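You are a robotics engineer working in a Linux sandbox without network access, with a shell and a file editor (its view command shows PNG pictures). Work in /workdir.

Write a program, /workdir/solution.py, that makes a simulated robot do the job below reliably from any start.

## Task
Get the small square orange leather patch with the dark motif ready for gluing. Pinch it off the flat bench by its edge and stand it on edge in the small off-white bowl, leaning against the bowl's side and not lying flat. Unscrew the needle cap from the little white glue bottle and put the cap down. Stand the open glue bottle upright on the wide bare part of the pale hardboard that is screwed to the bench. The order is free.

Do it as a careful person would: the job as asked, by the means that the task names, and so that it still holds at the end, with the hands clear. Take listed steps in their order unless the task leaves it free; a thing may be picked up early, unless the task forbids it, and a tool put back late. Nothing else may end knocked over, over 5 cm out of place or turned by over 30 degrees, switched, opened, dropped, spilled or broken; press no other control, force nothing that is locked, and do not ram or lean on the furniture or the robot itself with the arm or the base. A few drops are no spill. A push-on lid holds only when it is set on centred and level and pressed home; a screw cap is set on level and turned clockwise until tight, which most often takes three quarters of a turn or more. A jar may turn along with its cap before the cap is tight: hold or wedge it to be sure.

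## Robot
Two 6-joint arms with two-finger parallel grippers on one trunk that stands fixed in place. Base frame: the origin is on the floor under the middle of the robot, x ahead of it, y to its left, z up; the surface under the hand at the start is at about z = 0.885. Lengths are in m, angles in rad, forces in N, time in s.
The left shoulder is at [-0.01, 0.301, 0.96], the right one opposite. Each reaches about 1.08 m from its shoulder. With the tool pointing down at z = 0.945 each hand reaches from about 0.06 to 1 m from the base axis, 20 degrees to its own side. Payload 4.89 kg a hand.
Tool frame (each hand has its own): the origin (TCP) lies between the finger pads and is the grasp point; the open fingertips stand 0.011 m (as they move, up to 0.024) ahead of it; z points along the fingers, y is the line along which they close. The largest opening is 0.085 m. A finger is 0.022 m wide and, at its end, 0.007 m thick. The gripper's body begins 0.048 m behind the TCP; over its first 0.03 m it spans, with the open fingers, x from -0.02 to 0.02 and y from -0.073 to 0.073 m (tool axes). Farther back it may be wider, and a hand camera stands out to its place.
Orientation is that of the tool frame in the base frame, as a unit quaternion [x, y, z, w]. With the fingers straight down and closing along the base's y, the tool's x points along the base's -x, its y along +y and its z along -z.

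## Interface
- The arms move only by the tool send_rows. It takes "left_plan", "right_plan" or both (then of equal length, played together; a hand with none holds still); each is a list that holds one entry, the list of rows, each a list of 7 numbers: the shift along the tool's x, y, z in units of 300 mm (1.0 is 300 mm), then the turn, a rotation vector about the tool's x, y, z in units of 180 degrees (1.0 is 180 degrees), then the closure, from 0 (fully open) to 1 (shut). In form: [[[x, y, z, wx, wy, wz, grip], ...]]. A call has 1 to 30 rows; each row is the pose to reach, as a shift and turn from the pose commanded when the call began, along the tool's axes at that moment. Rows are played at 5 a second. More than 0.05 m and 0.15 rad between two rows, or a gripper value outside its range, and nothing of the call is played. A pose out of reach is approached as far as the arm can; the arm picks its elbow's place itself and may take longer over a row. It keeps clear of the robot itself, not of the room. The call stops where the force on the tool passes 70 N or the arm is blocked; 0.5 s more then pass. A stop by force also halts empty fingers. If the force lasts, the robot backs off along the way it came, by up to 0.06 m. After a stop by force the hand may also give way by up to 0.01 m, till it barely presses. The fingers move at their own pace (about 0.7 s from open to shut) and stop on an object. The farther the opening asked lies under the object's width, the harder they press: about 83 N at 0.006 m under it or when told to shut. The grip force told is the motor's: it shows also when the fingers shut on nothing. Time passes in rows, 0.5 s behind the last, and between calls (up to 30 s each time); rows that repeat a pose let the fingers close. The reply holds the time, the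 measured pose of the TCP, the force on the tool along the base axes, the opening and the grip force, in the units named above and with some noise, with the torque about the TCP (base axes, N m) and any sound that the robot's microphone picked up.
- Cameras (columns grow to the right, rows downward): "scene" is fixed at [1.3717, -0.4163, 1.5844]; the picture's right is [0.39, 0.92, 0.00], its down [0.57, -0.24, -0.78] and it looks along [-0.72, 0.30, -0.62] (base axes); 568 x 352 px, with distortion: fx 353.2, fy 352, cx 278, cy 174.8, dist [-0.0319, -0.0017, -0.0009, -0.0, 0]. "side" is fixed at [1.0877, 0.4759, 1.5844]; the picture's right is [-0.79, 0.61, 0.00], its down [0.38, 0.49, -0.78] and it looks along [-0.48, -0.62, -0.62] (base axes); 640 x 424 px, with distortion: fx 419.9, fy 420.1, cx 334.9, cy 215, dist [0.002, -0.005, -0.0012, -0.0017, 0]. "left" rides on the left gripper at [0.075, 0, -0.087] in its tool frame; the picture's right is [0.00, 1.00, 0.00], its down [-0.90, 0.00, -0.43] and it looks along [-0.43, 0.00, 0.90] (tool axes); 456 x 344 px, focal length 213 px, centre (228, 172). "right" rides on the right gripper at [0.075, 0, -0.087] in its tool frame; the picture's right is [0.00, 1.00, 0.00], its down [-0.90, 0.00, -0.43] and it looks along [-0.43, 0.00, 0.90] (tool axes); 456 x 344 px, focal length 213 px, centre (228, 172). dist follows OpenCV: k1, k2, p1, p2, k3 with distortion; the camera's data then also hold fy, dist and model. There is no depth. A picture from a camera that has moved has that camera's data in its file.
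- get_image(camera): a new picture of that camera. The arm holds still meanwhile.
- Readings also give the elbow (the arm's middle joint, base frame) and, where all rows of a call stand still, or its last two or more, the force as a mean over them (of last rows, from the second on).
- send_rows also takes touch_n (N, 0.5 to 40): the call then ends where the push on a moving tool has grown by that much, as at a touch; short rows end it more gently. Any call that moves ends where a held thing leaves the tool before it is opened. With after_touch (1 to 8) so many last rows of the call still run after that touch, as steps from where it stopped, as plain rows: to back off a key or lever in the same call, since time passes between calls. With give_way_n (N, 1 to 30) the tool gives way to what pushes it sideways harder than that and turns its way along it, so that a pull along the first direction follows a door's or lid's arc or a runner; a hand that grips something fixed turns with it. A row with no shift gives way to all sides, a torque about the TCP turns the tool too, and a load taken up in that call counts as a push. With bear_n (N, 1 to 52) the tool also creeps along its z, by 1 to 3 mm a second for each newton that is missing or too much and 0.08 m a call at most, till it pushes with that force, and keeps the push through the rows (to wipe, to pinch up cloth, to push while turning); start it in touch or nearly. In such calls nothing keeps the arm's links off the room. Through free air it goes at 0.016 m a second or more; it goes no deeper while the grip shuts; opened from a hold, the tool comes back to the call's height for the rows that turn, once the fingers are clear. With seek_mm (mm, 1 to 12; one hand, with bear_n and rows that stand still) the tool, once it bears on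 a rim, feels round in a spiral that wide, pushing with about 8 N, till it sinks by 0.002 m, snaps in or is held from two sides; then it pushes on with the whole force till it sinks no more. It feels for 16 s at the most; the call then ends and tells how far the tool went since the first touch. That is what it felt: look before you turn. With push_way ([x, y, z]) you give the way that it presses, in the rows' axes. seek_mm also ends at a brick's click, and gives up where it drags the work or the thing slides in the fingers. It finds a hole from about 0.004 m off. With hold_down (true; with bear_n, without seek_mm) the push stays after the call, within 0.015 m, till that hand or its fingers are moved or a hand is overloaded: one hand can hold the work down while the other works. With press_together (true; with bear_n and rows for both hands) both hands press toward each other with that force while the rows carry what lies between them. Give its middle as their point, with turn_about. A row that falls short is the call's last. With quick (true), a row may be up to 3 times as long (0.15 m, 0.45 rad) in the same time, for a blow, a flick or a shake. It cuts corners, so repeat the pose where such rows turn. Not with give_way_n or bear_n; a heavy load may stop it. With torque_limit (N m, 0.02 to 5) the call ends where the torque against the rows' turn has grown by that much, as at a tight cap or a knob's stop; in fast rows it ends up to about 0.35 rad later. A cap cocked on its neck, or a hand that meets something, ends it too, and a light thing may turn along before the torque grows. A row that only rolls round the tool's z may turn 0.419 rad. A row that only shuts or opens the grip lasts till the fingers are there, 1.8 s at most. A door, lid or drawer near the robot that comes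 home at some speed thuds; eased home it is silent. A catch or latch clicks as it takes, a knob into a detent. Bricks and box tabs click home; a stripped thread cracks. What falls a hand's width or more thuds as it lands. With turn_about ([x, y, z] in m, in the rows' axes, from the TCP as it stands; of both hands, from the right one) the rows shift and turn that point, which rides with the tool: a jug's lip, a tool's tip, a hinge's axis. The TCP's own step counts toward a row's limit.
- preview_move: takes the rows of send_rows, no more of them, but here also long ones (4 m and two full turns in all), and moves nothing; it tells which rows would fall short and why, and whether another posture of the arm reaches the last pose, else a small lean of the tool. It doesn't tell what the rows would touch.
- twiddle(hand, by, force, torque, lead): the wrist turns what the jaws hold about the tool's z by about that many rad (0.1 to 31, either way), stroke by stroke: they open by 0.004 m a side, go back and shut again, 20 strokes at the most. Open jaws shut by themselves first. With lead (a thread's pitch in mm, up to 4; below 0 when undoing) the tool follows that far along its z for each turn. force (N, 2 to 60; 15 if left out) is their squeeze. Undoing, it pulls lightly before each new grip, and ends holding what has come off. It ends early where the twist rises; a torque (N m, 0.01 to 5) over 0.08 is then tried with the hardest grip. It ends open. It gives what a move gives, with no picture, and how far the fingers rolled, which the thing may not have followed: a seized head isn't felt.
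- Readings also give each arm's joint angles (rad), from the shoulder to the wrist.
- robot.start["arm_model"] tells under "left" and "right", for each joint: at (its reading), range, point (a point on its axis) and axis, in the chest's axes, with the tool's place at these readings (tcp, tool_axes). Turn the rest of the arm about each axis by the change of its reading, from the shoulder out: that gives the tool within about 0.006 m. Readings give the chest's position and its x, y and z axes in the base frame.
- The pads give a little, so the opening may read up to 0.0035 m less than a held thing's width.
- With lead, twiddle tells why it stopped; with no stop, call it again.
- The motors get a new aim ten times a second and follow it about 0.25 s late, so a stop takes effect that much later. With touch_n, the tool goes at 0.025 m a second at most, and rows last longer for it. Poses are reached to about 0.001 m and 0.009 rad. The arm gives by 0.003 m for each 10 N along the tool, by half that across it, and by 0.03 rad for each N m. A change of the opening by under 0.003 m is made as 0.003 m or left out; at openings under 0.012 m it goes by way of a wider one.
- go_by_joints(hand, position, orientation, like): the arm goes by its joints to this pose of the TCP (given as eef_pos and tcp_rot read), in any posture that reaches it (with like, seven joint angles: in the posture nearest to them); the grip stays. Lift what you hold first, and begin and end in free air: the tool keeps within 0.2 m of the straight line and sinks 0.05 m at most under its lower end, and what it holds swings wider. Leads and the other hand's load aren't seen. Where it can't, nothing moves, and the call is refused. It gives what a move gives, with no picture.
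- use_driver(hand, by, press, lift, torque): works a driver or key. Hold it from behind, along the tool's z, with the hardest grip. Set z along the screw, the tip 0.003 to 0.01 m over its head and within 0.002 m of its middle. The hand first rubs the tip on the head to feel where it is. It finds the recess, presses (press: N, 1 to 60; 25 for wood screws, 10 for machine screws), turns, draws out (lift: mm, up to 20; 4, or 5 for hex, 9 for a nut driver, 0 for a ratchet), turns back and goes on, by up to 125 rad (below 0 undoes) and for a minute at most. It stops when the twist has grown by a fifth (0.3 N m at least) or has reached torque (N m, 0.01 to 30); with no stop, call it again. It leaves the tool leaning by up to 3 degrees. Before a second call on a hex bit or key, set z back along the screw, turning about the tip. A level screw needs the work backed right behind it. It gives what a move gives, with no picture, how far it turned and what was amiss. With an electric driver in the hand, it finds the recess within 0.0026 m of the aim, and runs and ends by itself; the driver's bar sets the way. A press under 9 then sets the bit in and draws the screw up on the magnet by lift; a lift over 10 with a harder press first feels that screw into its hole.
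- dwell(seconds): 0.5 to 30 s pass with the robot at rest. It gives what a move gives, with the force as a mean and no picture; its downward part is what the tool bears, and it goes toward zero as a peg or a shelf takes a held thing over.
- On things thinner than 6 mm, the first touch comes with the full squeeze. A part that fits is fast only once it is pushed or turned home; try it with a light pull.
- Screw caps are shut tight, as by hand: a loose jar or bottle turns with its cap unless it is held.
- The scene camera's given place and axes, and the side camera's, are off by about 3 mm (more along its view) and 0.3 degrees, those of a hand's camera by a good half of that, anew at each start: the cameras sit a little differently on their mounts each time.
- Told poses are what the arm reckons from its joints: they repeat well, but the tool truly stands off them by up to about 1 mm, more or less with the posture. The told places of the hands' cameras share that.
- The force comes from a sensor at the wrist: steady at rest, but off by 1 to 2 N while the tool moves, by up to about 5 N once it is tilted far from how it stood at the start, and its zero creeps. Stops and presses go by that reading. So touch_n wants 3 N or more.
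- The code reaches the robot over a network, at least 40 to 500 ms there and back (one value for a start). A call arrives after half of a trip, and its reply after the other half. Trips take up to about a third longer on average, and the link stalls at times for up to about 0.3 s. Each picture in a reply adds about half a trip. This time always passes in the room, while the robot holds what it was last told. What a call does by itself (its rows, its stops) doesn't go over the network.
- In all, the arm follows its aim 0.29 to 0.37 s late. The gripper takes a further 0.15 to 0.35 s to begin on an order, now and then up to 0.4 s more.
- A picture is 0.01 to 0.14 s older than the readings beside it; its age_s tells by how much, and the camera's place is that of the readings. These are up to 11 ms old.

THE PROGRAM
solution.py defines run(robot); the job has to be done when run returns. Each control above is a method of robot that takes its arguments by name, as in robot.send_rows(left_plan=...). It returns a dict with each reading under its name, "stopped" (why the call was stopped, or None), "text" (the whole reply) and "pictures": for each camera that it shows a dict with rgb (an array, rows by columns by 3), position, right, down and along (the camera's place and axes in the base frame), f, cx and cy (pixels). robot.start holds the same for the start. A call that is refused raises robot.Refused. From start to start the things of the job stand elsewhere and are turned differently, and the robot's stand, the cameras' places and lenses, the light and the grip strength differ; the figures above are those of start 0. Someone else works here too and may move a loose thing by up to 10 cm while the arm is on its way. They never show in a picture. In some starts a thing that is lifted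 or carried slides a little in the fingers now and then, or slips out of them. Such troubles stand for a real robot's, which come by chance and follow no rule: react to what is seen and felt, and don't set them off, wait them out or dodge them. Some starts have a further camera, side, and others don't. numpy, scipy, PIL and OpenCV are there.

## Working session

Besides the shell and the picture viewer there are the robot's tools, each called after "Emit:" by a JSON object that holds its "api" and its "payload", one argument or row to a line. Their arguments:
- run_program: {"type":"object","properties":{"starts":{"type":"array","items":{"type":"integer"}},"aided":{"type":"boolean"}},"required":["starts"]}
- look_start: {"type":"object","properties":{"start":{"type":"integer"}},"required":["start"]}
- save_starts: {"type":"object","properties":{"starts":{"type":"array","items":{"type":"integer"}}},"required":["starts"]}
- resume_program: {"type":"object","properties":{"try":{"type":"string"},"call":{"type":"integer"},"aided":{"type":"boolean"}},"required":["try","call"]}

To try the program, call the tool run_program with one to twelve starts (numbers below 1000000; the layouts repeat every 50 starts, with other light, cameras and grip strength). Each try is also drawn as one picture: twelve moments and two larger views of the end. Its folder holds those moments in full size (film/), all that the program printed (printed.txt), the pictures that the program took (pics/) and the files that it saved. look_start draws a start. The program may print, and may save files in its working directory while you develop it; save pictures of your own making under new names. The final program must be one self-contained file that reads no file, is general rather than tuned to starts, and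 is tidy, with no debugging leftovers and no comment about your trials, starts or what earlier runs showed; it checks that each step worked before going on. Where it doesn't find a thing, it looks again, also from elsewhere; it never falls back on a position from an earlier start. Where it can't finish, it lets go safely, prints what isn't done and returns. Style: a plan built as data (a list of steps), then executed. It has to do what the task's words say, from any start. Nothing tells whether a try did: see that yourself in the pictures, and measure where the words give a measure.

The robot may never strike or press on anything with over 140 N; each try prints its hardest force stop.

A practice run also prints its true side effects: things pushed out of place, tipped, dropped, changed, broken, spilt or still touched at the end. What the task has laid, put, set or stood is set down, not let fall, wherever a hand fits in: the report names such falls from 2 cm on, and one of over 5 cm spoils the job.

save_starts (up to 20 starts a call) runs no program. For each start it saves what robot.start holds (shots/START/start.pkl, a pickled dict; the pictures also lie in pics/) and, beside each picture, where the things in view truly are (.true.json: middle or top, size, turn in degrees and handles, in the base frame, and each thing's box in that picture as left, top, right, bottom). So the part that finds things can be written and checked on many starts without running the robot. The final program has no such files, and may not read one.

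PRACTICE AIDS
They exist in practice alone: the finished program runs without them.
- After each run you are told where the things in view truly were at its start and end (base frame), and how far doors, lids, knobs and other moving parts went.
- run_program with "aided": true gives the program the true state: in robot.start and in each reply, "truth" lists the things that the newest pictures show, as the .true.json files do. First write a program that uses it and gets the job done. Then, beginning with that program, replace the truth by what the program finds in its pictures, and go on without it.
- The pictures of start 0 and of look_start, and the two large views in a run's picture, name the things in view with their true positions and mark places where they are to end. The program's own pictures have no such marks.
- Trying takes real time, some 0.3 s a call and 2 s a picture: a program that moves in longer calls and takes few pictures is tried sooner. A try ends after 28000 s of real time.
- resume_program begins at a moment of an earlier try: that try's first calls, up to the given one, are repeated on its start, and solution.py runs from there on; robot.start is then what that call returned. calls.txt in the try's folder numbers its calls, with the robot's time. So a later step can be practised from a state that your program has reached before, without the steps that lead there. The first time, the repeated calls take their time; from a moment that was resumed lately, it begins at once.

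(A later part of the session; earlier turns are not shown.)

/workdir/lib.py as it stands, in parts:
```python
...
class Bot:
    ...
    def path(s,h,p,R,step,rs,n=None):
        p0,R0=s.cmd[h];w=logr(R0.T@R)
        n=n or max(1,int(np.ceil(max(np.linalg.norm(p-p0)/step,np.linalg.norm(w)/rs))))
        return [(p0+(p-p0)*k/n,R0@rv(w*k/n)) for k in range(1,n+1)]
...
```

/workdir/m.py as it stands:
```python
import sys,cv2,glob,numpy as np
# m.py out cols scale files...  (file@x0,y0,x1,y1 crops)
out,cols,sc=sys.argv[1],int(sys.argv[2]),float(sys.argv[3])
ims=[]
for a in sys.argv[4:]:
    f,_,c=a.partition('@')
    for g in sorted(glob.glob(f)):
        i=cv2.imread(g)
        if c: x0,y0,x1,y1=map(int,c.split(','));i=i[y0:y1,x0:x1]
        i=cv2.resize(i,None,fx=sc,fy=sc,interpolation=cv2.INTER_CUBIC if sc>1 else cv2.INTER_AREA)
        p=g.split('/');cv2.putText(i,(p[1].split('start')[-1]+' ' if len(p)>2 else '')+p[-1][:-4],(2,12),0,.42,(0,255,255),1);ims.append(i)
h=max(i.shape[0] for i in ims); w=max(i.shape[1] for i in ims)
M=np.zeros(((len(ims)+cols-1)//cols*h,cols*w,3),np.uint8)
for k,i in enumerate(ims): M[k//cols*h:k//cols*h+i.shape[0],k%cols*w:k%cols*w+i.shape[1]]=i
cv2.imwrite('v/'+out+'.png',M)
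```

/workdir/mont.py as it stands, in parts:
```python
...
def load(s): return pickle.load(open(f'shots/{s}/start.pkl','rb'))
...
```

Emit:
{"api": "run_program", "payload": {
  "starts": [3,4,5,6,7,8,9,10,11,12,13,14],
  "aided": true
}}

```text
start 3: the program ran to its end; ended at 275 s after 152 calls; force stops 0; side effects: none; picture: runs/016_start3/film.png
truly, at the start (base frame, m): square leather patch middle [0.319, -0.055, 0.886], turned -102.0 degrees; dye dish middle [0.384, -0.473, 0.903], turned -169.0 degrees; glue bottle middle [0.988, 0.141, 0.923], turned -90.0 degrees; bare hardboard top [0.76, -0.375, 0.888], turned -90.0 degrees; leather pocket strip middle [0.753, 0.084, 0.89], turned -86.0 degrees; leather pocket strip middle [0.756, 0.075, 0.892], turned -90.0 degrees; leather pocket strip middle [0.765, 0.063, 0.894], turned -98.0 degrees; leather pocket strip middle [0.767, 0.063, 0.895], turned -98.0 degrees; rounded leather panel middle [0.745, 0.242, 0.896], turned -85.0 degrees; rounded leather panel middle [0.736, 0.256, 0.893], turned -86.0 degrees; rounded leather panel middle [0.73, 0.263, 0.891], turned -89.0 degrees; rounded leather panel middle [0.747, 0.247, 0.894], turned -83.0 degrees; rosette tooling stamp middle [0.725, -0.506, 0.893], turned -90.0 degrees; camouflage wallet blank middle [0.778, -0.104, 0.892], turned -104.0 degrees; grid mat middle [0.829, 0.05, 0.889], turned -90.0 degrees
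truly, at the end (base frame, m): square leather patch middle [0.382, -0.079, 0.886], turned -102.0 degrees; dye dish middle [0.384, -0.473, 0.903], turned -169.0 degrees; glue bottle middle [0.688, -0.343, 0.921], turned -129.0 degrees; bare hardboard top [0.76, -0.375, 0.888], turned -90.0 degrees; camouflage wallet blank middle [0.778, -0.104, 0.892], turned -104.0 degrees; leather pocket strip middle [0.756, 0.075, 0.892], turned -90.0 degrees; leather pocket strip middle [0.753, 0.084, 0.89], turned -86.0 degrees; leather pocket strip middle [0.767, 0.063, 0.895], turned -98.0 degrees
truly, parts that move: lever punch ram slides from 0 (shut) to 36 (open) mm: -0 at the start, -0 to -0 on the way, -0 at the end; lever punch lever turns from 0 (shut) to 90 (open) degrees: -0 at the start, -0 to -0 on the way, -0 at the end; sanding drum turns from 0 (shut) to 360 (open) degrees: 0 at the start, 0 to 0 on the way, 0 at the end; top drawer slides from 0 (shut) to 475 (open) mm: 0 at the start, 0 to 0 on the way, 0 at the end
bottle [0.003 0.    0.001] 3 True
strokes 5 cap True True 0.9125
[0.688, -0.343, 0.921] 0 [0.769, -0.342, 0.908] 0
missed 0.0394
missed 0.0386
missed 0.0386

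start 4: the program ran to its end; ended at 312 s after 153 calls; force stops 0; side effects: none; picture: runs/016_start4/film.png
truly, at the start (base frame, m): square leather patch middle [0.447, 0.203, 0.886], turned -54.0 degrees; dye dish middle [0.394, -0.032, 0.903], turned 35.0 degrees; glue bottle middle [0.938, 0.191, 0.923], turned -90.0 degrees; bare hardboard top [0.71, -0.325, 0.888], turned -90.0 degrees; rotary tool switch middle [0.641, 0.451, 0.918], slid to 0.0 (shut 0.0, open 0.007); rounded leather panel middle [0.68, 0.313, 0.891], turned -89.0 degrees; rounded leather panel middle [0.686, 0.306, 0.893], turned -86.0 degrees; rounded leather panel middle [0.696, 0.292, 0.896], turned -85.0 degrees; rounded leather panel middle [0.697, 0.297, 0.894], turned -83.0 degrees; rosette tooling stamp middle [0.675, -0.456, 0.893], turned -90.0 degrees; rotary tool middle [0.676, 0.447, 0.9], turned -6.0 degrees; camouflage wallet blank middle [0.728, -0.054, 0.892], turned -104.0 degrees; lever punch ram middle [0.71, -0.575, 1.066], slid to -0.0 (shut 0.0, open 0.036); sanding drum middle [0.776, 0.435, 0.9], turned to 0.0 degrees (shut 0.0, open 360.0); leather pocket strip middle [0.703, 0.134, 0.89], turned -86.0 degrees; leather pocket strip middle [0.706, 0.125, 0.892], turned -90.0 degrees
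truly, at the end (base frame, m): square leather patch middle [0.412, 0.296, 0.886], turned -54.0 degrees; dye dish middle [0.394, -0.032, 0.903], turned 35.0 degrees; glue bottle middle [0.636, -0.293, 0.921], turned -126.0 degrees; bare hardboard top [0.71, -0.325, 0.888], turned -90.0 degrees; rotary tool switch middle [0.641, 0.451, 0.918], slid to 0.0 (shut 0.0, open 0.007); rounded leather panel middle [0.68, 0.313, 0.891], turned -89.0 degrees; rounded leather panel middle [0.686, 0.306, 0.893], turned -86.0 degrees; rounded leather panel middle [0.696, 0.292, 0.896], turned -85.0 degrees; rounded leather panel middle [0.697, 0.297, 0.894], turned -83.0 degrees; rotary tool middle [0.676, 0.447, 0.9], turned -6.0 degrees; leather pocket strip middle [0.703, 0.134, 0.89], turned -86.0 degrees; leather pocket strip middle [0.706, 0.125, 0.892], turned -90.0 degrees; leather pocket strip middle [0.715, 0.113, 0.894], turned -98.0 degrees; leather pocket strip middle [0.717, 0.112, 0.895], turned -98.0 degrees; sanding drum middle [0.776, 0.435, 0.9], turned to 0.0 degrees (shut 0.0, open 360.0); grid mat middle [0.779, 0.1, 0.889], turned -90.0 degrees
truly, parts that move: rotary tool switch slides from 0 (shut) to 7 (open) mm: 0 at the start, 0 to 0 on the way, 0 at the end; lever punch ram slides from 0 (shut) to 36 (open) mm: -0 at the start, -0 to -0 on the way, -0 at the end; sanding drum turns from 0 (shut) to 360 (open) degrees: 0 at the start, 0 to 0 on the way, 0 at the end; lever punch lever turns from 0 (shut) to 90 (open) degrees: -0 at the start, -0 to -0 on the way, -0 at the end
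bottle [-0.    -0.     0.001] 0 True
strokes 5 cap True True 0.9125
[0.636, -0.293, 0.921] 0 [0.718, -0.291, 0.908] 0
missed 0.0405
missed 0.0389
missed 0.0389

start 5: the program ran to its end; ended at 231 s after 122 calls; force stops 0; side effects: none; picture: runs/016_start5/film.png
truly, at the start (base frame, m): square leather patch middle [0.345, -0.091, 0.886], turned 29.0 degrees; dye dish middle [0.456, -0.138, 0.903], turned -60.0 degrees; glue bottle middle [0.938, 0.141, 0.923], turned -90.0 degrees; bare hardboard top [0.71, -0.375, 0.888], turned -90.0 degrees; rounded leather panel middle [0.696, 0.242, 0.896], turned -85.0 degrees; rounded leather panel middle [0.686, 0.256, 0.893], turned -86.0 degrees; rounded leather panel middle [0.68, 0.263, 0.891], turned -89.0 degrees; rounded leather panel middle [0.697, 0.247, 0.894], turned -83.0 degrees; leather pocket strip middle [0.703, 0.084, 0.89], turned -86.0 degrees; leather pocket strip middle [0.706, 0.075, 0.892], turned -90.0 degrees; leather pocket strip middle [0.715, 0.063, 0.894], turned -98.0 degrees; leather pocket strip middle [0.717, 0.062, 0.895], turned -98.0 degrees; rotary tool switch middle [0.641, 0.401, 0.918], slid to 0.0 (shut 0.0, open 0.007); rotary tool middle [0.676, 0.397, 0.9], turned -6.0 degrees; camouflage wallet blank middle [0.728, -0.104, 0.892], turned -104.0 degrees; grid mat middle [0.779, 0.05, 0.889], turned -90.0 degrees
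truly, at the end (base frame, m): square leather patch middle [0.455, -0.139, 0.898], turned 99.0 degrees; dye dish middle [0.456, -0.138, 0.903], turned -60.0 degrees; glue bottle middle [0.637, -0.342, 0.921], turned -129.0 degrees; bare hardboard top [0.71, -0.375, 0.888], turned -90.0 degrees; camouflage wallet blank middle [0.728, -0.104, 0.892], turned -104.0 degrees; needle cap middle [0.72, -0.341, 0.908], turned -122.0 degrees; leather pocket strip middle [0.715, 0.063, 0.894], turned -98.0 degrees; leather pocket strip middle [0.717, 0.062, 0.895], turned -98.0 degrees; leather pocket strip middle [0.706, 0.075, 0.892], turned -90.0 degrees; leather pocket strip middle [0.703, 0.084, 0.89], turned -86.0 degrees; rotary tool switch middle [0.641, 0.401, 0.918], slid to 0.0 (shut 0.0, open 0.007); grid mat middle [0.779, 0.05, 0.889], turned -90.0 degrees; rotary tool middle [0.676, 0.397, 0.9], turned -6.0 degrees; rosette tooling stamp middle [0.675, -0.506, 0.893], turned -90.0 degrees
truly, parts that move: rotary tool switch slides from 0 (shut) to 7 (open) mm: 0 at the start, 0 to 0 on the way, 0 at the end; sanding drum turns from 0 (shut) to 360 (open) degrees: 0 at the start, 0 to 0 on the way, 0 at the end; lever punch ram slides from 0 (shut) to 36 (open) mm: -0 at the start, -0 to -0 on the way, -0 at the end; lever punch lever turns from 0 (shut) to 90 (open) degrees: -0 at the start, -0 to -0 on the way, -0 at the end
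bottle [ 0.    -0.001 -0.   ] 0 True
strokes 5 cap True True 0.9122
[0.637, -0.342, 0.921] 0 [0.72, -0.341, 0.908] 0
right patch [ 0.001 -0.     0.001] 63 True bowl [0. 0. 0.]
TROUBLE the right hand did not get where it should: stopped in row 6 (right hand): the held thing left the tool; the commanded pose is now the measured one

start 6: the program ran to its end; ended at 278 s after 141 calls; force stops 0; side effects: none; picture: runs/016_start6/film.png
truly, at the start (base frame, m): square leather patch middle [0.504, 0.055, 0.886], turned -156.0 degrees; dye dish middle [0.47, -0.086, 0.903], turned -158.0 degrees; glue bottle middle [0.988, 0.141, 0.923], turned -90.0 degrees; bare hardboard top [0.76, -0.375, 0.888], turned -90.0 degrees; rounded leather panel middle [0.73, 0.263, 0.891], turned -89.0 degrees; rounded leather panel middle [0.736, 0.256, 0.893], turned -86.0 degrees; rounded leather panel middle [0.746, 0.242, 0.896], turned -85.0 degrees; rounded leather panel middle [0.747, 0.247, 0.894], turned -83.0 degrees; leather pocket strip middle [0.753, 0.084, 0.89], turned -86.0 degrees; leather pocket strip middle [0.756, 0.075, 0.892], turned -90.0 degrees; rotary tool middle [0.726, 0.397, 0.9], turned -6.0 degrees; leather pocket strip middle [0.765, 0.063, 0.894], turned -98.0 degrees; leather pocket strip middle [0.767, 0.062, 0.895], turned -98.0 degrees
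truly, at the end (base frame, m): square leather patch middle [0.494, -0.076, 0.912], turned 136.0 degrees; dye dish middle [0.473, -0.084, 0.903], turned -158.0 degrees; glue bottle middle [0.687, -0.34, 0.921], turned -92.0 degrees; bare hardboard top [0.76, -0.375, 0.888], turned -90.0 degrees; lever punch ram middle [0.76, -0.625, 1.066], slid to -0.0 (shut 0.0, open 0.036); lever punch lever middle [0.788, -0.679, 1.221], turned to -0.0 degrees (shut 0.0, open 90.0)
truly, parts that move: lever punch ram slides from 0 (shut) to 36 (open) mm: -0 at the start, -0 to -0 on the way, -0 at the end; lever punch lever turns from 0 (shut) to 90 (open) degrees: -0 at the start, -0 to -0 on the way, -0 at the end; sanding drum turns from 0 (shut) to 360 (open) degrees: 0 at the start, 0 to 0 on the way, 0 at the end
bottle [-0.     0.001  0.001] 0 True
strokes 5 cap True True 0.9128
[0.687, -0.34, 0.921] 0 [0.768, -0.34, 0.908] 0
left patch [-0.001  0.     0.   ] 60 True bowl [0. 0. 0.]
floor -0.0002 tilt 71 [0.003 0.002]

start 7: the program ran to its end; ended at 263 s after 137 calls; force stops 0; side effects: none; picture: runs/016_start7/film.png
truly, at the start (base frame, m): square leather patch middle [0.352, 0.118, 0.886], turned 2.0 degrees; dye dish middle [0.381, -0.46, 0.903], turned -108.0 degrees; glue bottle middle [0.888, 0.141, 0.923], turned -90.0 degrees; bare hardboard top [0.66, -0.375, 0.888], turned -90.0 degrees; rounded leather panel middle [0.646, 0.242, 0.896], turned -85.0 degrees; leather pocket strip middle [0.653, 0.084, 0.89], turned -86.0 degrees; leather pocket strip middle [0.656, 0.075, 0.892], turned -90.0 degrees; rounded leather panel middle [0.636, 0.256, 0.893], turned -86.0 degrees; rounded leather panel middle [0.63,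 0.263, 0.891], turned -89.0 degrees; rounded leather panel middle [0.647, 0.247, 0.894], turned -83.0 degrees; leather pocket strip middle [0.665, 0.063, 0.894], turned -98.0 degrees; leather pocket strip middle [0.667, 0.062, 0.895], turned -98.0 degrees; camouflage wallet blank middle [0.678, -0.104, 0.892], turned -104.0 degrees; lever punch ram middle [0.66, -0.625, 1.066], slid to -0.0 (shut 0.0, open 0.036); rosette tooling stamp middle [0.625, -0.506, 0.893], turned -90.0 degrees; grid mat middle [0.729, 0.05, 0.889], turned -90.0 degrees
truly, at the end (base frame, m): square leather patch middle [0.358, -0.442, 0.913], turned -114.0 degrees; dye dish middle [0.377, -0.457, 0.903], turned -108.0 degrees; glue bottle middle [0.587, -0.343, 0.921], turned -127.0 degrees; bare hardboard top [0.66, -0.375, 0.888], turned -90.0 degrees; rosette tooling stamp middle [0.625, -0.506, 0.893], turned -90.0 degrees; lever punch ram middle [0.66, -0.625, 1.066], slid to -0.0 (shut 0.0, open 0.036); needle cap middle [0.668, -0.34, 0.908], turned -127.0 degrees; luggage tag blank middle [0.605, -0.765, 0.887], turned -80.0 degrees; gauge lift key middle [0.597, -0.845, 1.003], slid to -0.0 (shut 0.0, open 0.016); sandpaper piece middle [0.805, -0.462, 0.888], its own corners [[0.777, -0.454, 0.888], [0.799, -0.493, 0.888], [0.833, -0.468, 0.888], [0.811, -0.432, 0.888]], 100% lying open; rotary tool middle [0.626, 0.397, 0.9], turned -6.0 degrees; lever punch lever middle [0.688, -0.679, 1.221], turned to -0.0 degrees (shut 0.0, open 90.0); rounded leather panel middle [0.63, 0.263, 0.891], turned -89.0 degrees; rounded leather panel middle [0.636, 0.256, 0.893], turned -86.0 degrees; rounded leather panel middle [0.647, 0.247, 0.894], turned -83.0 degrees; rounded leather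 panel middle [0.646, 0.242, 0.896], turned -85.0 degrees
truly, parts that move: lever punch ram slides from 0 (shut) to 36 (open) mm: -0 at the start, -0 to -0 on the way, -0 at the end; lever punch lever turns from 0 (shut) to 90 (open) degrees: -0 at the start, -0 to -0 on the way, -0 at the end; sanding drum turns from 0 (shut) to 360 (open) degrees: 0 at the start, 0 to 0 on the way, 0 at the end; gauge lift key slides from 0 (shut) to 16 (open) mm: -0 at the start, -0 to -0 on the way, -0 at the end
bottle [0.    0.001 0.   ] 0 True
strokes 5 cap True True 0.9142
[0.587, -0.343, 0.921] 0 [0.668, -0.34, 0.908] 0
right patch [-0.     0.001  0.004] 67 True bowl [0. 0. 0.]
TROUBLE the right hand did not get where it should: stopped in row 3 (right hand): the arm was blocked; the commanded pose is now the measured one

start 8: the program ran to its end; ended at 228 s after 119 calls; force stops 0; side effects: none; picture: runs/016_start8/film.png
truly, at the start (base frame, m): square leather patch middle [0.345, -0.076, 0.886], turned -154.0 degrees; dye dish middle [0.383, -0.358, 0.903], turned -18.0 degrees; glue bottle middle [0.938, 0.091, 0.923], turned -90.0 degrees; bare hardboard top [0.71, -0.425, 0.888], turned -90.0 degrees; leather pocket strip middle [0.703, 0.034, 0.89], turned -86.0 degrees; leather pocket strip middle [0.706, 0.025, 0.892], turned -90.0 degrees; leather pocket strip middle [0.715, 0.013, 0.894], turned -98.0 degrees; leather pocket strip middle [0.717, 0.012, 0.895], turned -98.0 degrees; rounded leather panel middle [0.695, 0.192, 0.896], turned -85.0 degrees; rounded leather panel middle [0.686, 0.206, 0.893], turned -86.0 degrees; rounded leather panel middle [0.68, 0.213, 0.891], turned -89.0 degrees; rounded leather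 panel middle [0.697, 0.197, 0.894], turned -83.0 degrees; camouflage wallet blank middle [0.728, -0.154, 0.892], turned -104.0 degrees; grid mat middle [0.779, 0.0, 0.889], turned -90.0 degrees; rosette tooling stamp middle [0.675, -0.556, 0.893], turned -90.0 degrees; rotary tool middle [0.676, 0.347, 0.9], turned -6.0 degrees
truly, at the end (base frame, m): square leather patch middle [0.353, -0.092, 0.886], turned -169.0 degrees; dye dish middle [0.383, -0.358, 0.903], turned -18.0 degrees; glue bottle middle [0.639, -0.395, 0.921], turned -129.0 degrees; bare hardboard top [0.71, -0.425, 0.888], turned -90.0 degrees; camouflage wallet blank middle [0.728, -0.154, 0.892], turned -104.0 degrees; leather pocket strip middle [0.706, 0.025, 0.892], turned -90.0 degrees; leather pocket strip middle [0.715, 0.013, 0.894], turned -98.0 degrees; leather pocket strip middle [0.703, 0.034, 0.89], turned -86.0 degrees; leather pocket strip middle [0.717, 0.012, 0.895], turned -98.0 degrees; rotary tool middle [0.676, 0.347, 0.9], turned -6.0 degrees
truly, parts that move: lever punch ram slides from 0 (shut) to 36 (open) mm: -0 at the start, -0 to -0 on the way, -0 at the end; lever punch lever turns from 0 (shut) to 90 (open) degrees: -0 at the start, -0 to -0 on the way, -0 at the end; sanding drum turns from 0 (shut) to 360 (open) degrees: 0 at the start, 0 to 0 on the way, 0 at the end
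bottle [-0.    -0.001  0.   ] 0 True
strokes 5 cap True True 0.9126
[0.639, -0.395, 0.921] 0 [0.719, -0.392, 0.908] 0
TROUBLE the right hand did not get where it should: stopped in row 4 (right hand): the held thing left the tool; the commanded pose is now the measured one

start 9: the program ran to its end; ended at 296 s after 146 calls; force stops 0; side effects: none; picture: runs/016_start9/film.png
truly, at the start (base frame, m): square leather patch middle [0.326, 0.018, 0.886], turned -162.0 degrees; dye dish middle [0.492, -0.055, 0.903], turned 171.0 degrees; glue bottle middle [0.938, 0.191, 0.923], turned -90.0 degrees; bare hardboard top [0.71, -0.325, 0.888], turned -90.0 degrees; lever punch ram middle [0.71, -0.575, 1.066], slid to -0.0 (shut 0.0, open 0.036); rosette tooling stamp middle [0.675, -0.456, 0.893], turned -90.0 degrees; lever punch lever middle [0.738, -0.629, 1.221], turned to -0.0 degrees (shut 0.0, open 90.0); camouflage wallet blank middle [0.728, -0.054, 0.892], turned -104.0 degrees; sandpaper piece middle [0.855, -0.412, 0.888], its own corners [[0.827, -0.404, 0.888], [0.849, -0.443, 0.888], [0.883, -0.418, 0.888], [0.861, -0.382, 0.888]], 100% lying open; rounded leather panel middle [0.696, 0.292, 0.896], turned -85.0 degrees; rounded leather panel middle [0.68, 0.313, 0.891], turned -89.0 degrees; rounded leather panel middle [0.686, 0.306, 0.893], turned -86.0 degrees; sandpaper strip middle [0.925, -0.296, 0.894], its own corners [[0.883, -0.289, 0.888], [0.862, -0.307, 0.888], [0.982, -0.329, 0.888], [0.958, -0.282, 0.888]], 77% lying open; rounded leather panel middle [0.697, 0.297, 0.894], turned -83.0 degrees; leather pocket strip middle [0.703, 0.134, 0.89], turned -86.0 degrees; leather pocket strip middle [0.706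, 0.125, 0.892], turned -90.0 degrees
truly, at the end (base frame, m): square leather patch middle [0.49, -0.058, 0.898], turned -162.0 degrees; dye dish middle [0.49, -0.057, 0.903], turned 174.0 degrees; glue bottle middle [0.638, -0.289, 0.921], turned -93.0 degrees; bare hardboard top [0.71, -0.325, 0.888], turned -90.0 degrees; lever punch ram middle [0.71, -0.575, 1.066], slid to -0.0 (shut 0.0, open 0.036); lever punch lever middle [0.738, -0.629, 1.221], turned to -0.0 degrees (shut 0.0, open 90.0); rosette tooling stamp middle [0.675, -0.456, 0.893], turned -90.0 degrees; rotary tool middle [0.676, 0.447, 0.9], turned -6.0 degrees; rounded leather panel middle [0.68, 0.313, 0.891], turned -89.0 degrees; rounded leather panel middle [0.686, 0.306, 0.893], turned -86.0 degrees
truly, parts that move: lever punch ram slides from 0 (shut) to 36 (open) mm: -0 at the start, -0 to -0 on the way, -0 at the end; lever punch lever turns from 0 (shut) to 90 (open) degrees: -0 at the start, -0 to -0 on the way, -0 at the end; sanding drum turns from 0 (shut) to 360 (open) degrees: 0 at the start, 0 to 0 on the way, 0 at the end
bottle [0.002 0.001 0.001] 3 True
strokes 6 cap True True 0.9125
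[0.638, -0.289, 0.921] 0 [0.715, -0.29, 0.908] 0
right patch [ 0.     0.001 -0.   ] 61 True bowl [0. 0. 0.]
floor -0.0012 tilt 20 [-0.002 -0.002]

start 10: the program ran to its end; ended at 263 s after 150 calls; force stops 0; side effects: none; picture: runs/016_start10/film.png
truly, at the start (base frame, m): square leather patch middle [0.443, -0.194, 0.886], turned 176.0 degrees; dye dish middle [0.457, -0.451, 0.903], turned -62.0 degrees; glue bottle middle [0.988, 0.141, 0.923], turned -90.0 degrees; bare hardboard top [0.76, -0.375, 0.888], turned -90.0 degrees; lever punch ram middle [0.76, -0.625, 1.066], slid to -0.0 (shut 0.0, open 0.036); rosette tooling stamp middle [0.725, -0.506, 0.893], turned -90.0 degrees; camouflage wallet blank middle [0.778, -0.104, 0.892], turned -104.0 degrees; lever punch lever middle [0.788, -0.679, 1.221], turned to -0.0 degrees (shut 0.0, open 90.0); leather pocket strip middle [0.753, 0.084, 0.89], turned -86.0 degrees; leather pocket strip middle [0.756, 0.075, 0.892], turned -90.0 degrees; leather pocket strip middle [0.765, 0.063, 0.894], turned -98.0 degrees; rounded leather panel middle [0.746, 0.242, 0.896], turned -85.0 degrees; leather pocket strip middle [0.767, 0.062, 0.895], turned -98.0 degrees
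truly, at the end (base frame, m): square leather patch middle [0.443, -0.194, 0.886], turned 176.0 degrees; dye dish middle [0.457, -0.451, 0.903], turned -62.0 degrees; glue bottle middle [0.69, -0.344, 0.921], turned -129.0 degrees; bare hardboard top [0.76, -0.375, 0.888], turned -90.0 degrees; needle cap middle [0.768, -0.341, 0.908], turned -126.0 degrees; camouflage wallet blank middle [0.778, -0.104, 0.892], turned -104.0 degrees; rosette tooling stamp middle [0.725, -0.506, 0.893], turned -90.0 degrees; leather pocket strip middle [0.765, 0.063, 0.894], turned -98.0 degrees; leather pocket strip middle [0.767, 0.062, 0.895], turned -98.0 degrees; leather pocket strip middle [0.756, 0.075, 0.892], turned -90.0 degrees; leather pocket strip middle [0.753, 0.084, 0.89], turned -86.0 degrees
truly, parts that move: lever punch ram slides from 0 (shut) to 36 (open) mm: -0 at the start, -0 to -0 on the way, -0 at the end; lever punch lever turns from 0 (shut) to 90 (open) degrees: -0 at the start, -0 to -0 on the way, -0 at the end; sanding drum turns from 0 (shut) to 360 (open) degrees: 0 at the start, 0 to 0 on the way, 0 at the end; gauge lift key slides from 0 (shut) to 16 (open) mm: -0 at the start, -0 to -0 on the way, -0 at the end
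bottle [0.003 0.001 0.   ] 6 True
strokes 5 cap True True 0.9129
[0.69, -0.344, 0.921] 0 [0.768, -0.341, 0.908] 0
missed 0.0388
missed 0.0388
missed 0.0388

start 11: the program ran to its end; ended at 317 s after 146 calls; force stops 0; side effects: none; picture: runs/016_start11/film.png
truly, at the start (base frame, m): square leather patch middle [0.449, -0.084, 0.886], turned 9.0 degrees; dye dish middle [0.488, -0.234, 0.903], turned -168.0 degrees; glue bottle middle [0.938, 0.141, 0.923], turned -90.0 degrees; bare hardboard top [0.71, -0.375, 0.888], turned -90.0 degrees; leather pocket strip middle [0.703, 0.084, 0.89], turned -86.0 degrees; leather pocket strip middle [0.706, 0.075, 0.892], turned -90.0 degrees; leather pocket strip middle [0.715, 0.063, 0.894], turned -98.0 degrees; leather pocket strip middle [0.717, 0.063, 0.895], turned -98.0 degrees; rosette tooling stamp middle [0.675, -0.506, 0.893], turned -90.0 degrees; rounded leather panel middle [0.695, 0.242, 0.896], turned -85.0 degrees; rounded leather panel middle [0.686, 0.256, 0.893], turned -86.0 degrees; rounded leather panel middle [0.68, 0.263, 0.891], turned -89.0 degrees; rounded leather panel middle [0.697, 0.247, 0.894], turned -83.0 degrees; lever punch ram middle [0.71, -0.625, 1.066], slid to -0.0 (shut 0.0, open 0.036); camouflage wallet blank middle [0.728, -0.104, 0.892], turned -104.0 degrees; grid mat middle [0.779, 0.05, 0.889], turned -90.0 degrees
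truly, at the end (base frame, m): square leather patch middle [0.431, -0.107, 0.886], turned -63.0 degrees; dye dish middle [0.488, -0.234, 0.903], turned -168.0 degrees; glue bottle middle [0.637, -0.339, 0.921], turned -22.0 degrees; bare hardboard top [0.71, -0.375, 0.888], turned -90.0 degrees; camouflage wallet blank middle [0.728, -0.104, 0.892], turned -104.0 degrees; leather pocket strip middle [0.715, 0.063, 0.894], turned -98.0 degrees; leather pocket strip middle [0.717, 0.063, 0.895], turned -98.0 degrees; leather pocket strip middle [0.706, 0.075, 0.892], turned -90.0 degrees; leather pocket strip middle [0.703, 0.084, 0.89], turned -86.0 degrees; needle cap middle [0.717, -0.341, 0.908], turned -4.0 degrees; grid mat middle [0.779, 0.05, 0.889], turned -90.0 degrees; rotary tool middle [0.676, 0.397, 0.9], turned -6.0 degrees; rounded leather panel middle [0.695, 0.242, 0.896], turned -85.0 degrees
truly, parts that move: lever punch ram slides from 0 (shut) to 36 (open) mm: -0 at the start, -0 to -0 on the way, -0 at the end; lever punch lever turns from 0 (shut) to 90 (open) degrees: -0 at the start, -0 to -0 on the way, -0 at the end; sanding drum turns from 0 (shut) to 360 (open) degrees: 0 at the start, 0 to 0 on the way, 0 at the end
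bottle [0.    0.001 0.001] 0 True
strokes 7 cap True True 0.9125
[0.637, -0.339, 0.921] 0 [0.717, -0.341, 0.908] 0
missed 0.0391
TROUBLE the right hand did not get where it should: stopped in row 3 (right hand): the held thing left the tool; the commanded pose is now the measured one

start 12: the program ran to its end; ended at 265 s after 140 calls; force stops 0; side effects: none; picture: runs/016_start12/film.png
truly, at the start (base frame, m): square leather patch middle [0.499, -0.174, 0.888], turned -176.0 degrees; dye dish middle [0.399, -0.403, 0.903], turned 113.0 degrees; glue bottle middle [0.938, 0.191, 0.923], turned -90.0 degrees; bare hardboard top [0.71, -0.325, 0.888], turned -90.0 degrees; leather pocket strip middle [0.703, 0.134, 0.89], turned -86.0 degrees; leather pocket strip middle [0.706, 0.125, 0.892], turned -90.0 degrees; rounded leather panel middle [0.696, 0.292, 0.896], turned -85.0 degrees; leather pocket strip middle [0.715, 0.113, 0.894], turned -98.0 degrees; leather pocket strip middle [0.717, 0.112, 0.895], turned -98.0 degrees; rounded leather panel middle [0.686, 0.306, 0.893], turned -86.0 degrees; rounded leather panel middle [0.697, 0.297, 0.894], turned -83.0 degrees; rounded leather panel middle [0.68, 0.313, 0.891], turned -89.0 degrees; rotary tool switch middle [0.641, 0.451, 0.918], slid to 0.0 (shut 0.0, open 0.007); grid mat middle [0.779, 0.1, 0.889], turned -90.0 degrees; rosette tooling stamp middle [0.675, -0.456, 0.893], turned -90.0 degrees; rotary tool middle [0.676, 0.447, 0.9], turned -6.0 degrees
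truly, at the end (base frame, m): square leather patch middle [0.379, -0.419, 0.912], turned 153.0 degrees; dye dish middle [0.396, -0.402, 0.903], turned 116.0 degrees; glue bottle middle [0.635, -0.289, 0.921], turned -93.0 degrees; bare hardboard top [0.71, -0.325, 0.888], turned -90.0 degrees; lever punch ram middle [0.71, -0.575, 1.066], slid to -0.0 (shut 0.0, open 0.036); lever punch lever middle [0.738, -0.629, 1.221], turned to -0.0 degrees (shut 0.0, open 90.0); rotary tool middle [0.676, 0.447, 0.9], turned -6.0 degrees; rosette tooling stamp middle [0.675, -0.456, 0.893], turned -90.0 degrees; rounded leather panel middle [0.68, 0.313, 0.891], turned -89.0 degrees; rounded leather panel middle [0.686, 0.306, 0.893], turned -86.0 degrees
truly, parts that move: rotary tool switch slides from 0 (shut) to 7 (open) mm: 0 at the start, 0 to 0 on the way, 0 at the end; lever punch ram slides from 0 (shut) to 36 (open) mm: -0 at the start, -0 to -0 on the way, -0 at the end; lever punch lever turns from 0 (shut) to 90 (open) degrees: -0 at the start, -0 to -0 on the way, -0 at the end; sanding drum turns from 0 (shut) to 360 (open) degrees: 0 at the start, 0 to 0 on the way, 0 at the end
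bottle [-0.     0.001  0.001] 1 True
strokes 5 cap True True 0.9134
[0.635, -0.289, 0.921] 0 [0.716, -0.289, 0.908] 0
right patch [-0.002  0.    -0.001] 58 True bowl [0. 0. 0.]
floor -0.0014 tilt 72 [-0.003  0.001]

start 13: the program ran to its end; ended at 131 s after 64 calls; force stops 0; side effects: glue bottle is still touched; glue bottle/cap is still touched; picture: runs/016_start13/film.png
truly, at the start (base frame, m): square leather patch middle [0.421, -0.09, 0.886], turned -161.0 degrees; dye dish middle [0.34, -0.198, 0.903], turned 140.0 degrees; glue bottle middle [0.938, 0.091, 0.923], turned -90.0 degrees; bare hardboard top [0.71, -0.425, 0.888], turned -90.0 degrees; rounded leather panel middle [0.68, 0.213, 0.891], turned -89.0 degrees; rounded leather panel middle [0.686, 0.206, 0.893], turned -86.0 degrees; rounded leather panel middle [0.695, 0.192, 0.896], turned -85.0 degrees; rounded leather panel middle [0.697, 0.197, 0.894], turned -83.0 degrees; lever punch ram middle [0.71, -0.675, 1.066], slid to -0.0 (shut 0.0, open 0.036); rotary tool switch middle [0.641, 0.351, 0.918], slid to 0.0 (shut 0.0, open 0.007); rosette tooling stamp middle [0.675, -0.556, 0.893], turned -90.0 degrees; rotary tool middle [0.676, 0.347, 0.9], turned -6.0 degrees; leather pocket strip middle [0.703, 0.034, 0.89], turned -86.0 degrees; leather pocket strip middle [0.706, 0.025, 0.892], turned -90.0 degrees; leather pocket strip middle [0.715, 0.013, 0.894], turned -98.0 degrees; leather pocket strip middle [0.717, 0.013, 0.895], turned -98.0 degrees
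truly, at the end (base frame, m): square leather patch middle [0.421, -0.09, 0.886], turned -161.0 degrees; dye dish middle [0.34, -0.198, 0.903], turned 140.0 degrees; glue bottle middle [0.638, -0.394, 0.925], turned -127.0 degrees; bare hardboard top [0.71, -0.425, 0.888], turned -90.0 degrees; needle cap middle [0.639, -0.395, 0.972], turned 113.0 degrees; rosette tooling stamp middle [0.675, -0.556, 0.893], turned -90.0 degrees; camouflage wallet blank middle [0.728, -0.154, 0.892], turned -104.0 degrees; sandpaper piece middle [0.855, -0.512, 0.888], its own corners [[0.827, -0.504, 0.888], [0.849, -0.543, 0.888], [0.883, -0.518, 0.888], [0.861, -0.482, 0.888]], 100% lying open; sandpaper strip middle [0.925, -0.396, 0.894], its own corners [[0.883, -0.389, 0.888], [0.862, -0.407, 0.888], [0.982, -0.429, 0.888], [0.958, -0.382, 0.888]], 77% lying open; lever punch ram middle [0.71, -0.675, 1.066], slid to -0.0 (shut 0.0, open 0.036); leather tab middle [0.96, -0.277, 0.893], turned -104.0 degrees; leather tab middle [0.961, -0.276, 0.9], turned -103.0 degrees; leather tab middle [0.961, -0.276, 0.904], turned -103.0 degrees; leather tab middle [0.962, -0.275, 0.909], turned -104.0 degrees; leather tab middle [0.962, -0.272, 0.923], turned -103.0 degrees; leather tab middle [0.963, -0.273, 0.918], turned -103.0 degrees
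truly, parts that move: lever punch ram slides from 0 (shut) to 36 (open) mm: -0 at the start, -0 to -0 on the way, -0 at the end; rotary tool switch slides from 0 (shut) to 7 (open) mm: 0 at the start, 0 to 0 on the way, 0 at the end; sanding drum turns from 0 (shut) to 360 (open) degrees: 0 at the start, 0 to 0 on the way, 0 at the end; lever punch lever turns from 0 (shut) to 90 (open) degrees: -0 at the start, -0 to -0 on the way, -0 at the end
bottle [0.    0.    0.001] 0 True
TROUBLE the right hand did not get where it should: stopped in row 5 (right hand): the force on the tool changed by as much as was asked; the commanded pose now lies on the row's line, as far along as the tool got

start 14: the program ran to its end; ended at 221 s after 118 calls; force stops 0; side effects: none; picture: runs/016_start14/film.png
truly, at the start (base frame, m): square leather patch middle [0.284, 0.02, 0.886], turned -178.0 degrees; dye dish middle [0.277, -0.161, 0.903], turned 32.0 degrees; glue bottle middle [0.888, 0.141, 0.923], turned -90.0 degrees; bare hardboard top [0.66, -0.375, 0.888], turned -90.0 degrees; rounded leather panel middle [0.646, 0.242, 0.896], turned -85.0 degrees; rounded leather panel middle [0.636, 0.256, 0.893], turned -86.0 degrees; rounded leather panel middle [0.63, 0.263, 0.891], turned -89.0 degrees; rounded leather panel middle [0.647, 0.247, 0.894], turned -83.0 degrees; rotary tool switch middle [0.591, 0.401, 0.918], slid to 0.0 (shut 0.0, open 0.007); rotary tool middle [0.626, 0.397, 0.9], turned -6.0 degrees; leather pocket strip middle [0.653, 0.084, 0.89], turned -86.0 degrees; leather pocket strip middle [0.656, 0.075, 0.892], turned -90.0 degrees; leather pocket strip middle [0.667, 0.062, 0.895], turned -98.0 degrees; leather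 pocket strip middle [0.665, 0.063, 0.894], turned -98.0 degrees; camouflage wallet blank middle [0.678, -0.104, 0.892], turned -104.0 degrees; sanding drum middle [0.726, 0.385, 0.9], turned to 0.0 degrees (shut 0.0, open 360.0)
truly, at the end (base frame, m): square leather patch middle [0.273, -0.102, 0.886], turned -149.0 degrees; dye dish middle [0.277, -0.161, 0.903], turned 32.0 degrees; glue bottle middle [0.589, -0.344, 0.921], turned -129.0 degrees; bare hardboard top [0.66, -0.375, 0.888], turned -90.0 degrees; rotary tool switch middle [0.591, 0.401, 0.918], slid to 0.0 (shut 0.0, open 0.007); camouflage wallet blank middle [0.678, -0.104, 0.892], turned -104.0 degrees; rotary tool middle [0.626, 0.397, 0.9], turned -6.0 degrees; leather pocket strip middle [0.665, 0.063, 0.894], turned -98.0 degrees; leather pocket strip middle [0.656, 0.075, 0.892], turned -90.0 degrees; leather pocket strip middle [0.667, 0.062, 0.895], turned -98.0 degrees; leather pocket strip middle [0.653, 0.084, 0.89], turned -86.0 degrees; needle cap middle [0.669, -0.341, 0.908], turned -129.0 degrees; rounded leather panel middle [0.63, 0.263, 0.891], turned -89.0 degrees; rounded leather panel middle [0.636, 0.256, 0.893], turned -86.0 degrees; rounded leather panel middle [0.647, 0.247, 0.894], turned -83.0 degrees; rounded leather panel middle [0.646, 0.242, 0.896], turned -85.0 degrees
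truly, parts that move: rotary tool switch slides from 0 (shut) to 7 (open) mm: 0 at the start, 0 to 0 on the way, 0 at the end; sanding drum turns from 0 (shut) to 360 (open) degrees: 0 at the start, 0 to 0 on the way, 0 at the end; lever punch ram slides from 0 (shut) to 36 (open) mm: -0 at the start, -0 to -0 on the way, -0 at the end; lever punch lever turns from 0 (shut) to 90 (open) degrees: -0 at the start, -0 to -0 on the way, -0 at the end
bottle [ 0.001 -0.     0.001] 0 True
strokes 5 cap True True 0.9118
[0.589, -0.344, 0.921] 0 [0.669, -0.341, 0.908] 0
TROUBLE the right hand did not get where it should: stopped in row 10 (right hand): the held thing left the tool; the commanded pose is now the measured one
```

```bash
cd /workdir && cat > ds.py <<'E'
import json,glob,cv2,numpy as np,os
def run(d):
    L=json.load(open(f'runs/{d}/log.json'));fs=sorted(f for f in glob.glob(f'runs/{d}/pics/*.png') if not os.path.basename(f).startswith('000_'))
    for l,f in zip(L,fs): l['f']=f[:-4];l['run']=d
    return L[:len(fs)]
def every(pat='01[5-9]_*'):
    return [l for d in sorted(glob.glob('runs/'+pat)) if os.path.exists(d+'/log.json') for l in run(os.path.basename(d))]
E
python3 -c "
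from ds import *
import subprocess
fs=[]
for l in every():
    if l['tag']=='patch at':
        P=l['truth']['square leather patch'];R=np.array(l['R']);p=np.array(l['p'])
        c=p+R@[.011,0,.0215]
        print(l['run'],l['side'],P.get('size'),np.round(R.T@(np.array(P['centre'])-p),4),'tcpz',round(p[2],4),'w',l['w'],'lean y',round(R[2,1],4))
        fs.append(l['f']+'.png@100,130,356,344')
subprocess.run(['python3','m.py','a','6','1.2']+fs)
"; cat runs/016_start10/calls.txt | tail -32 | cut -c1-200
```

```text
015_start1 right [0.061, 0.063, 0.002] [-0.0022 -0.0002  0.0324] tcpz 0.9072 w 0.0499 lean y 0.0003
015_start2 left [0.061, 0.063, 0.002] [-0.0038 -0.0695  0.0341] tcpz 0.9073 w 0.0505 lean y 0.0005
015_start2 right [0.061, 0.063, 0.002] [-0.0022 -0.0002  0.0335] tcpz 0.908 w 0.0505 lean y 0.0003
016_start10 right [0.061, 0.063, 0.002] [0.0093 0.0003 0.0448] tcpz 0.9242 w 0.05 lean y -0.0012
016_start10 right [0.061, 0.063, 0.002] [0.0087 0.0006 0.0458] tcpz 0.9245 w 0.05 lean y -0.0055
016_start10 right [0.061, 0.063, 0.002] [0.0089 0.0004 0.0447] tcpz 0.9239 w 0.05 lean y 0.0019
016_start11 right [0.061, 0.063, 0.002] [-0.0028 -0.0003  0.0337] tcpz 0.9079 w 0.0505 lean y -0.0011
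016_start11 right [0.061, 0.063, 0.002] [-0.0024 -0.0001  0.0332] tcpz 0.9077 w 0.0505 lean y -0.0003
016_start12 right [0.061, 0.063, 0.002] [-0.0037 -0.0004  0.0324] tcpz 0.9084 w 0.0506 lean y 0.0019
016_start14 right [0.061, 0.063, 0.002] [-0.0024 -0.0004  0.033 ] tcpz 0.9074 w 0.05 lean y -0.0008
016_start3 right [0.061, 0.063, 0.002] [ 0.0347 -0.046  -0.0042] tcpz 0.9078 w 0.0499 lean y -0.0002
016_start3 right [0.061, 0.063, 0.002] [-0.0025 -0.0005  0.0332] tcpz 0.9076 w 0.0499 lean y 0.0014
016_start3 right [0.061, 0.063, 0.002] [-0.0027 -0.0004  0.0335] tcpz 0.9077 w 0.0495 lean y -0.0011
016_start4 left [0.061, 0.063, 0.002] [ 0.035   0.0836 -0.0055] tcpz 0.9073 w 0.0504 lean y -0.0018
016_start4 right [0.061, 0.063, 0.002] [ 0.0208 -0.0003  0.0559] tcpz 0.9403 w 0.0499 lean y 0.0042
016_start4 right [0.061, 0.063, 0.002] [0.0197 0.0004 0.0559] tcpz 0.9395 w 0.0499 lean y 0.0002
016_start5 right [0.061, 0.063, 0.002] [-0.0037  0.0002  0.0331] tcpz 0.9068 w 0.05 lean y -0.0006
016_start6 left [0.061, 0.063, 0.002] [-0.0031  0.0005  0.0341] tcpz 0.9079 w 0.0504 lean y -0.0
016_start7 right [0.061, 0.063, 0.002] [-0.0026  0.      0.0331] tcpz 0.9077 w 0.0504 lean y 0.0001
016_start8 right [0.061, 0.063, 0.002] [-0.0028  0.0005  0.0337] tcpz 0.9077 w 0.0504 lean y -0.0028
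016_start9 right [0.061, 0.063, 0.002] [-0.0025  0.0005  0.0335] tcpz 0.9078 w 0.0504 lean y 0.0005
119 219.6 s send_rows
120 222.5 s send_rows
121 223.9 s send_rows
122 224.0 s get_image
123 225.3 s send_rows
124 228.3 s send_rows
125 229.6 s send_rows
126 229.8 s get_image
127 232.2 s send_rows
128 233.8 s send_rows
129 234.9 s send_rows
130 235.1 s get_image
131 236.5 s send_rows
132 239.1 s send_rows
133 239.2 s get_image
134 240.5 s send_rows
135 241.9 s send_rows
136 243.3 s send_rows
137 246.2 s send_rows
138 247.6 s send_rows
139 247.8 s get_image
140 249.0 s send_rows
141 252.0 s send_rows
142 253.3 s send_rows
143 253.5 s get_image
144 255.9 s send_rows
145 257.5 s send_rows
146 258.6 s send_rows
147 258.8 s get_image
148 260.2 s send_rows
149 262.8 s send_rows
150 262.9 s get_image
```

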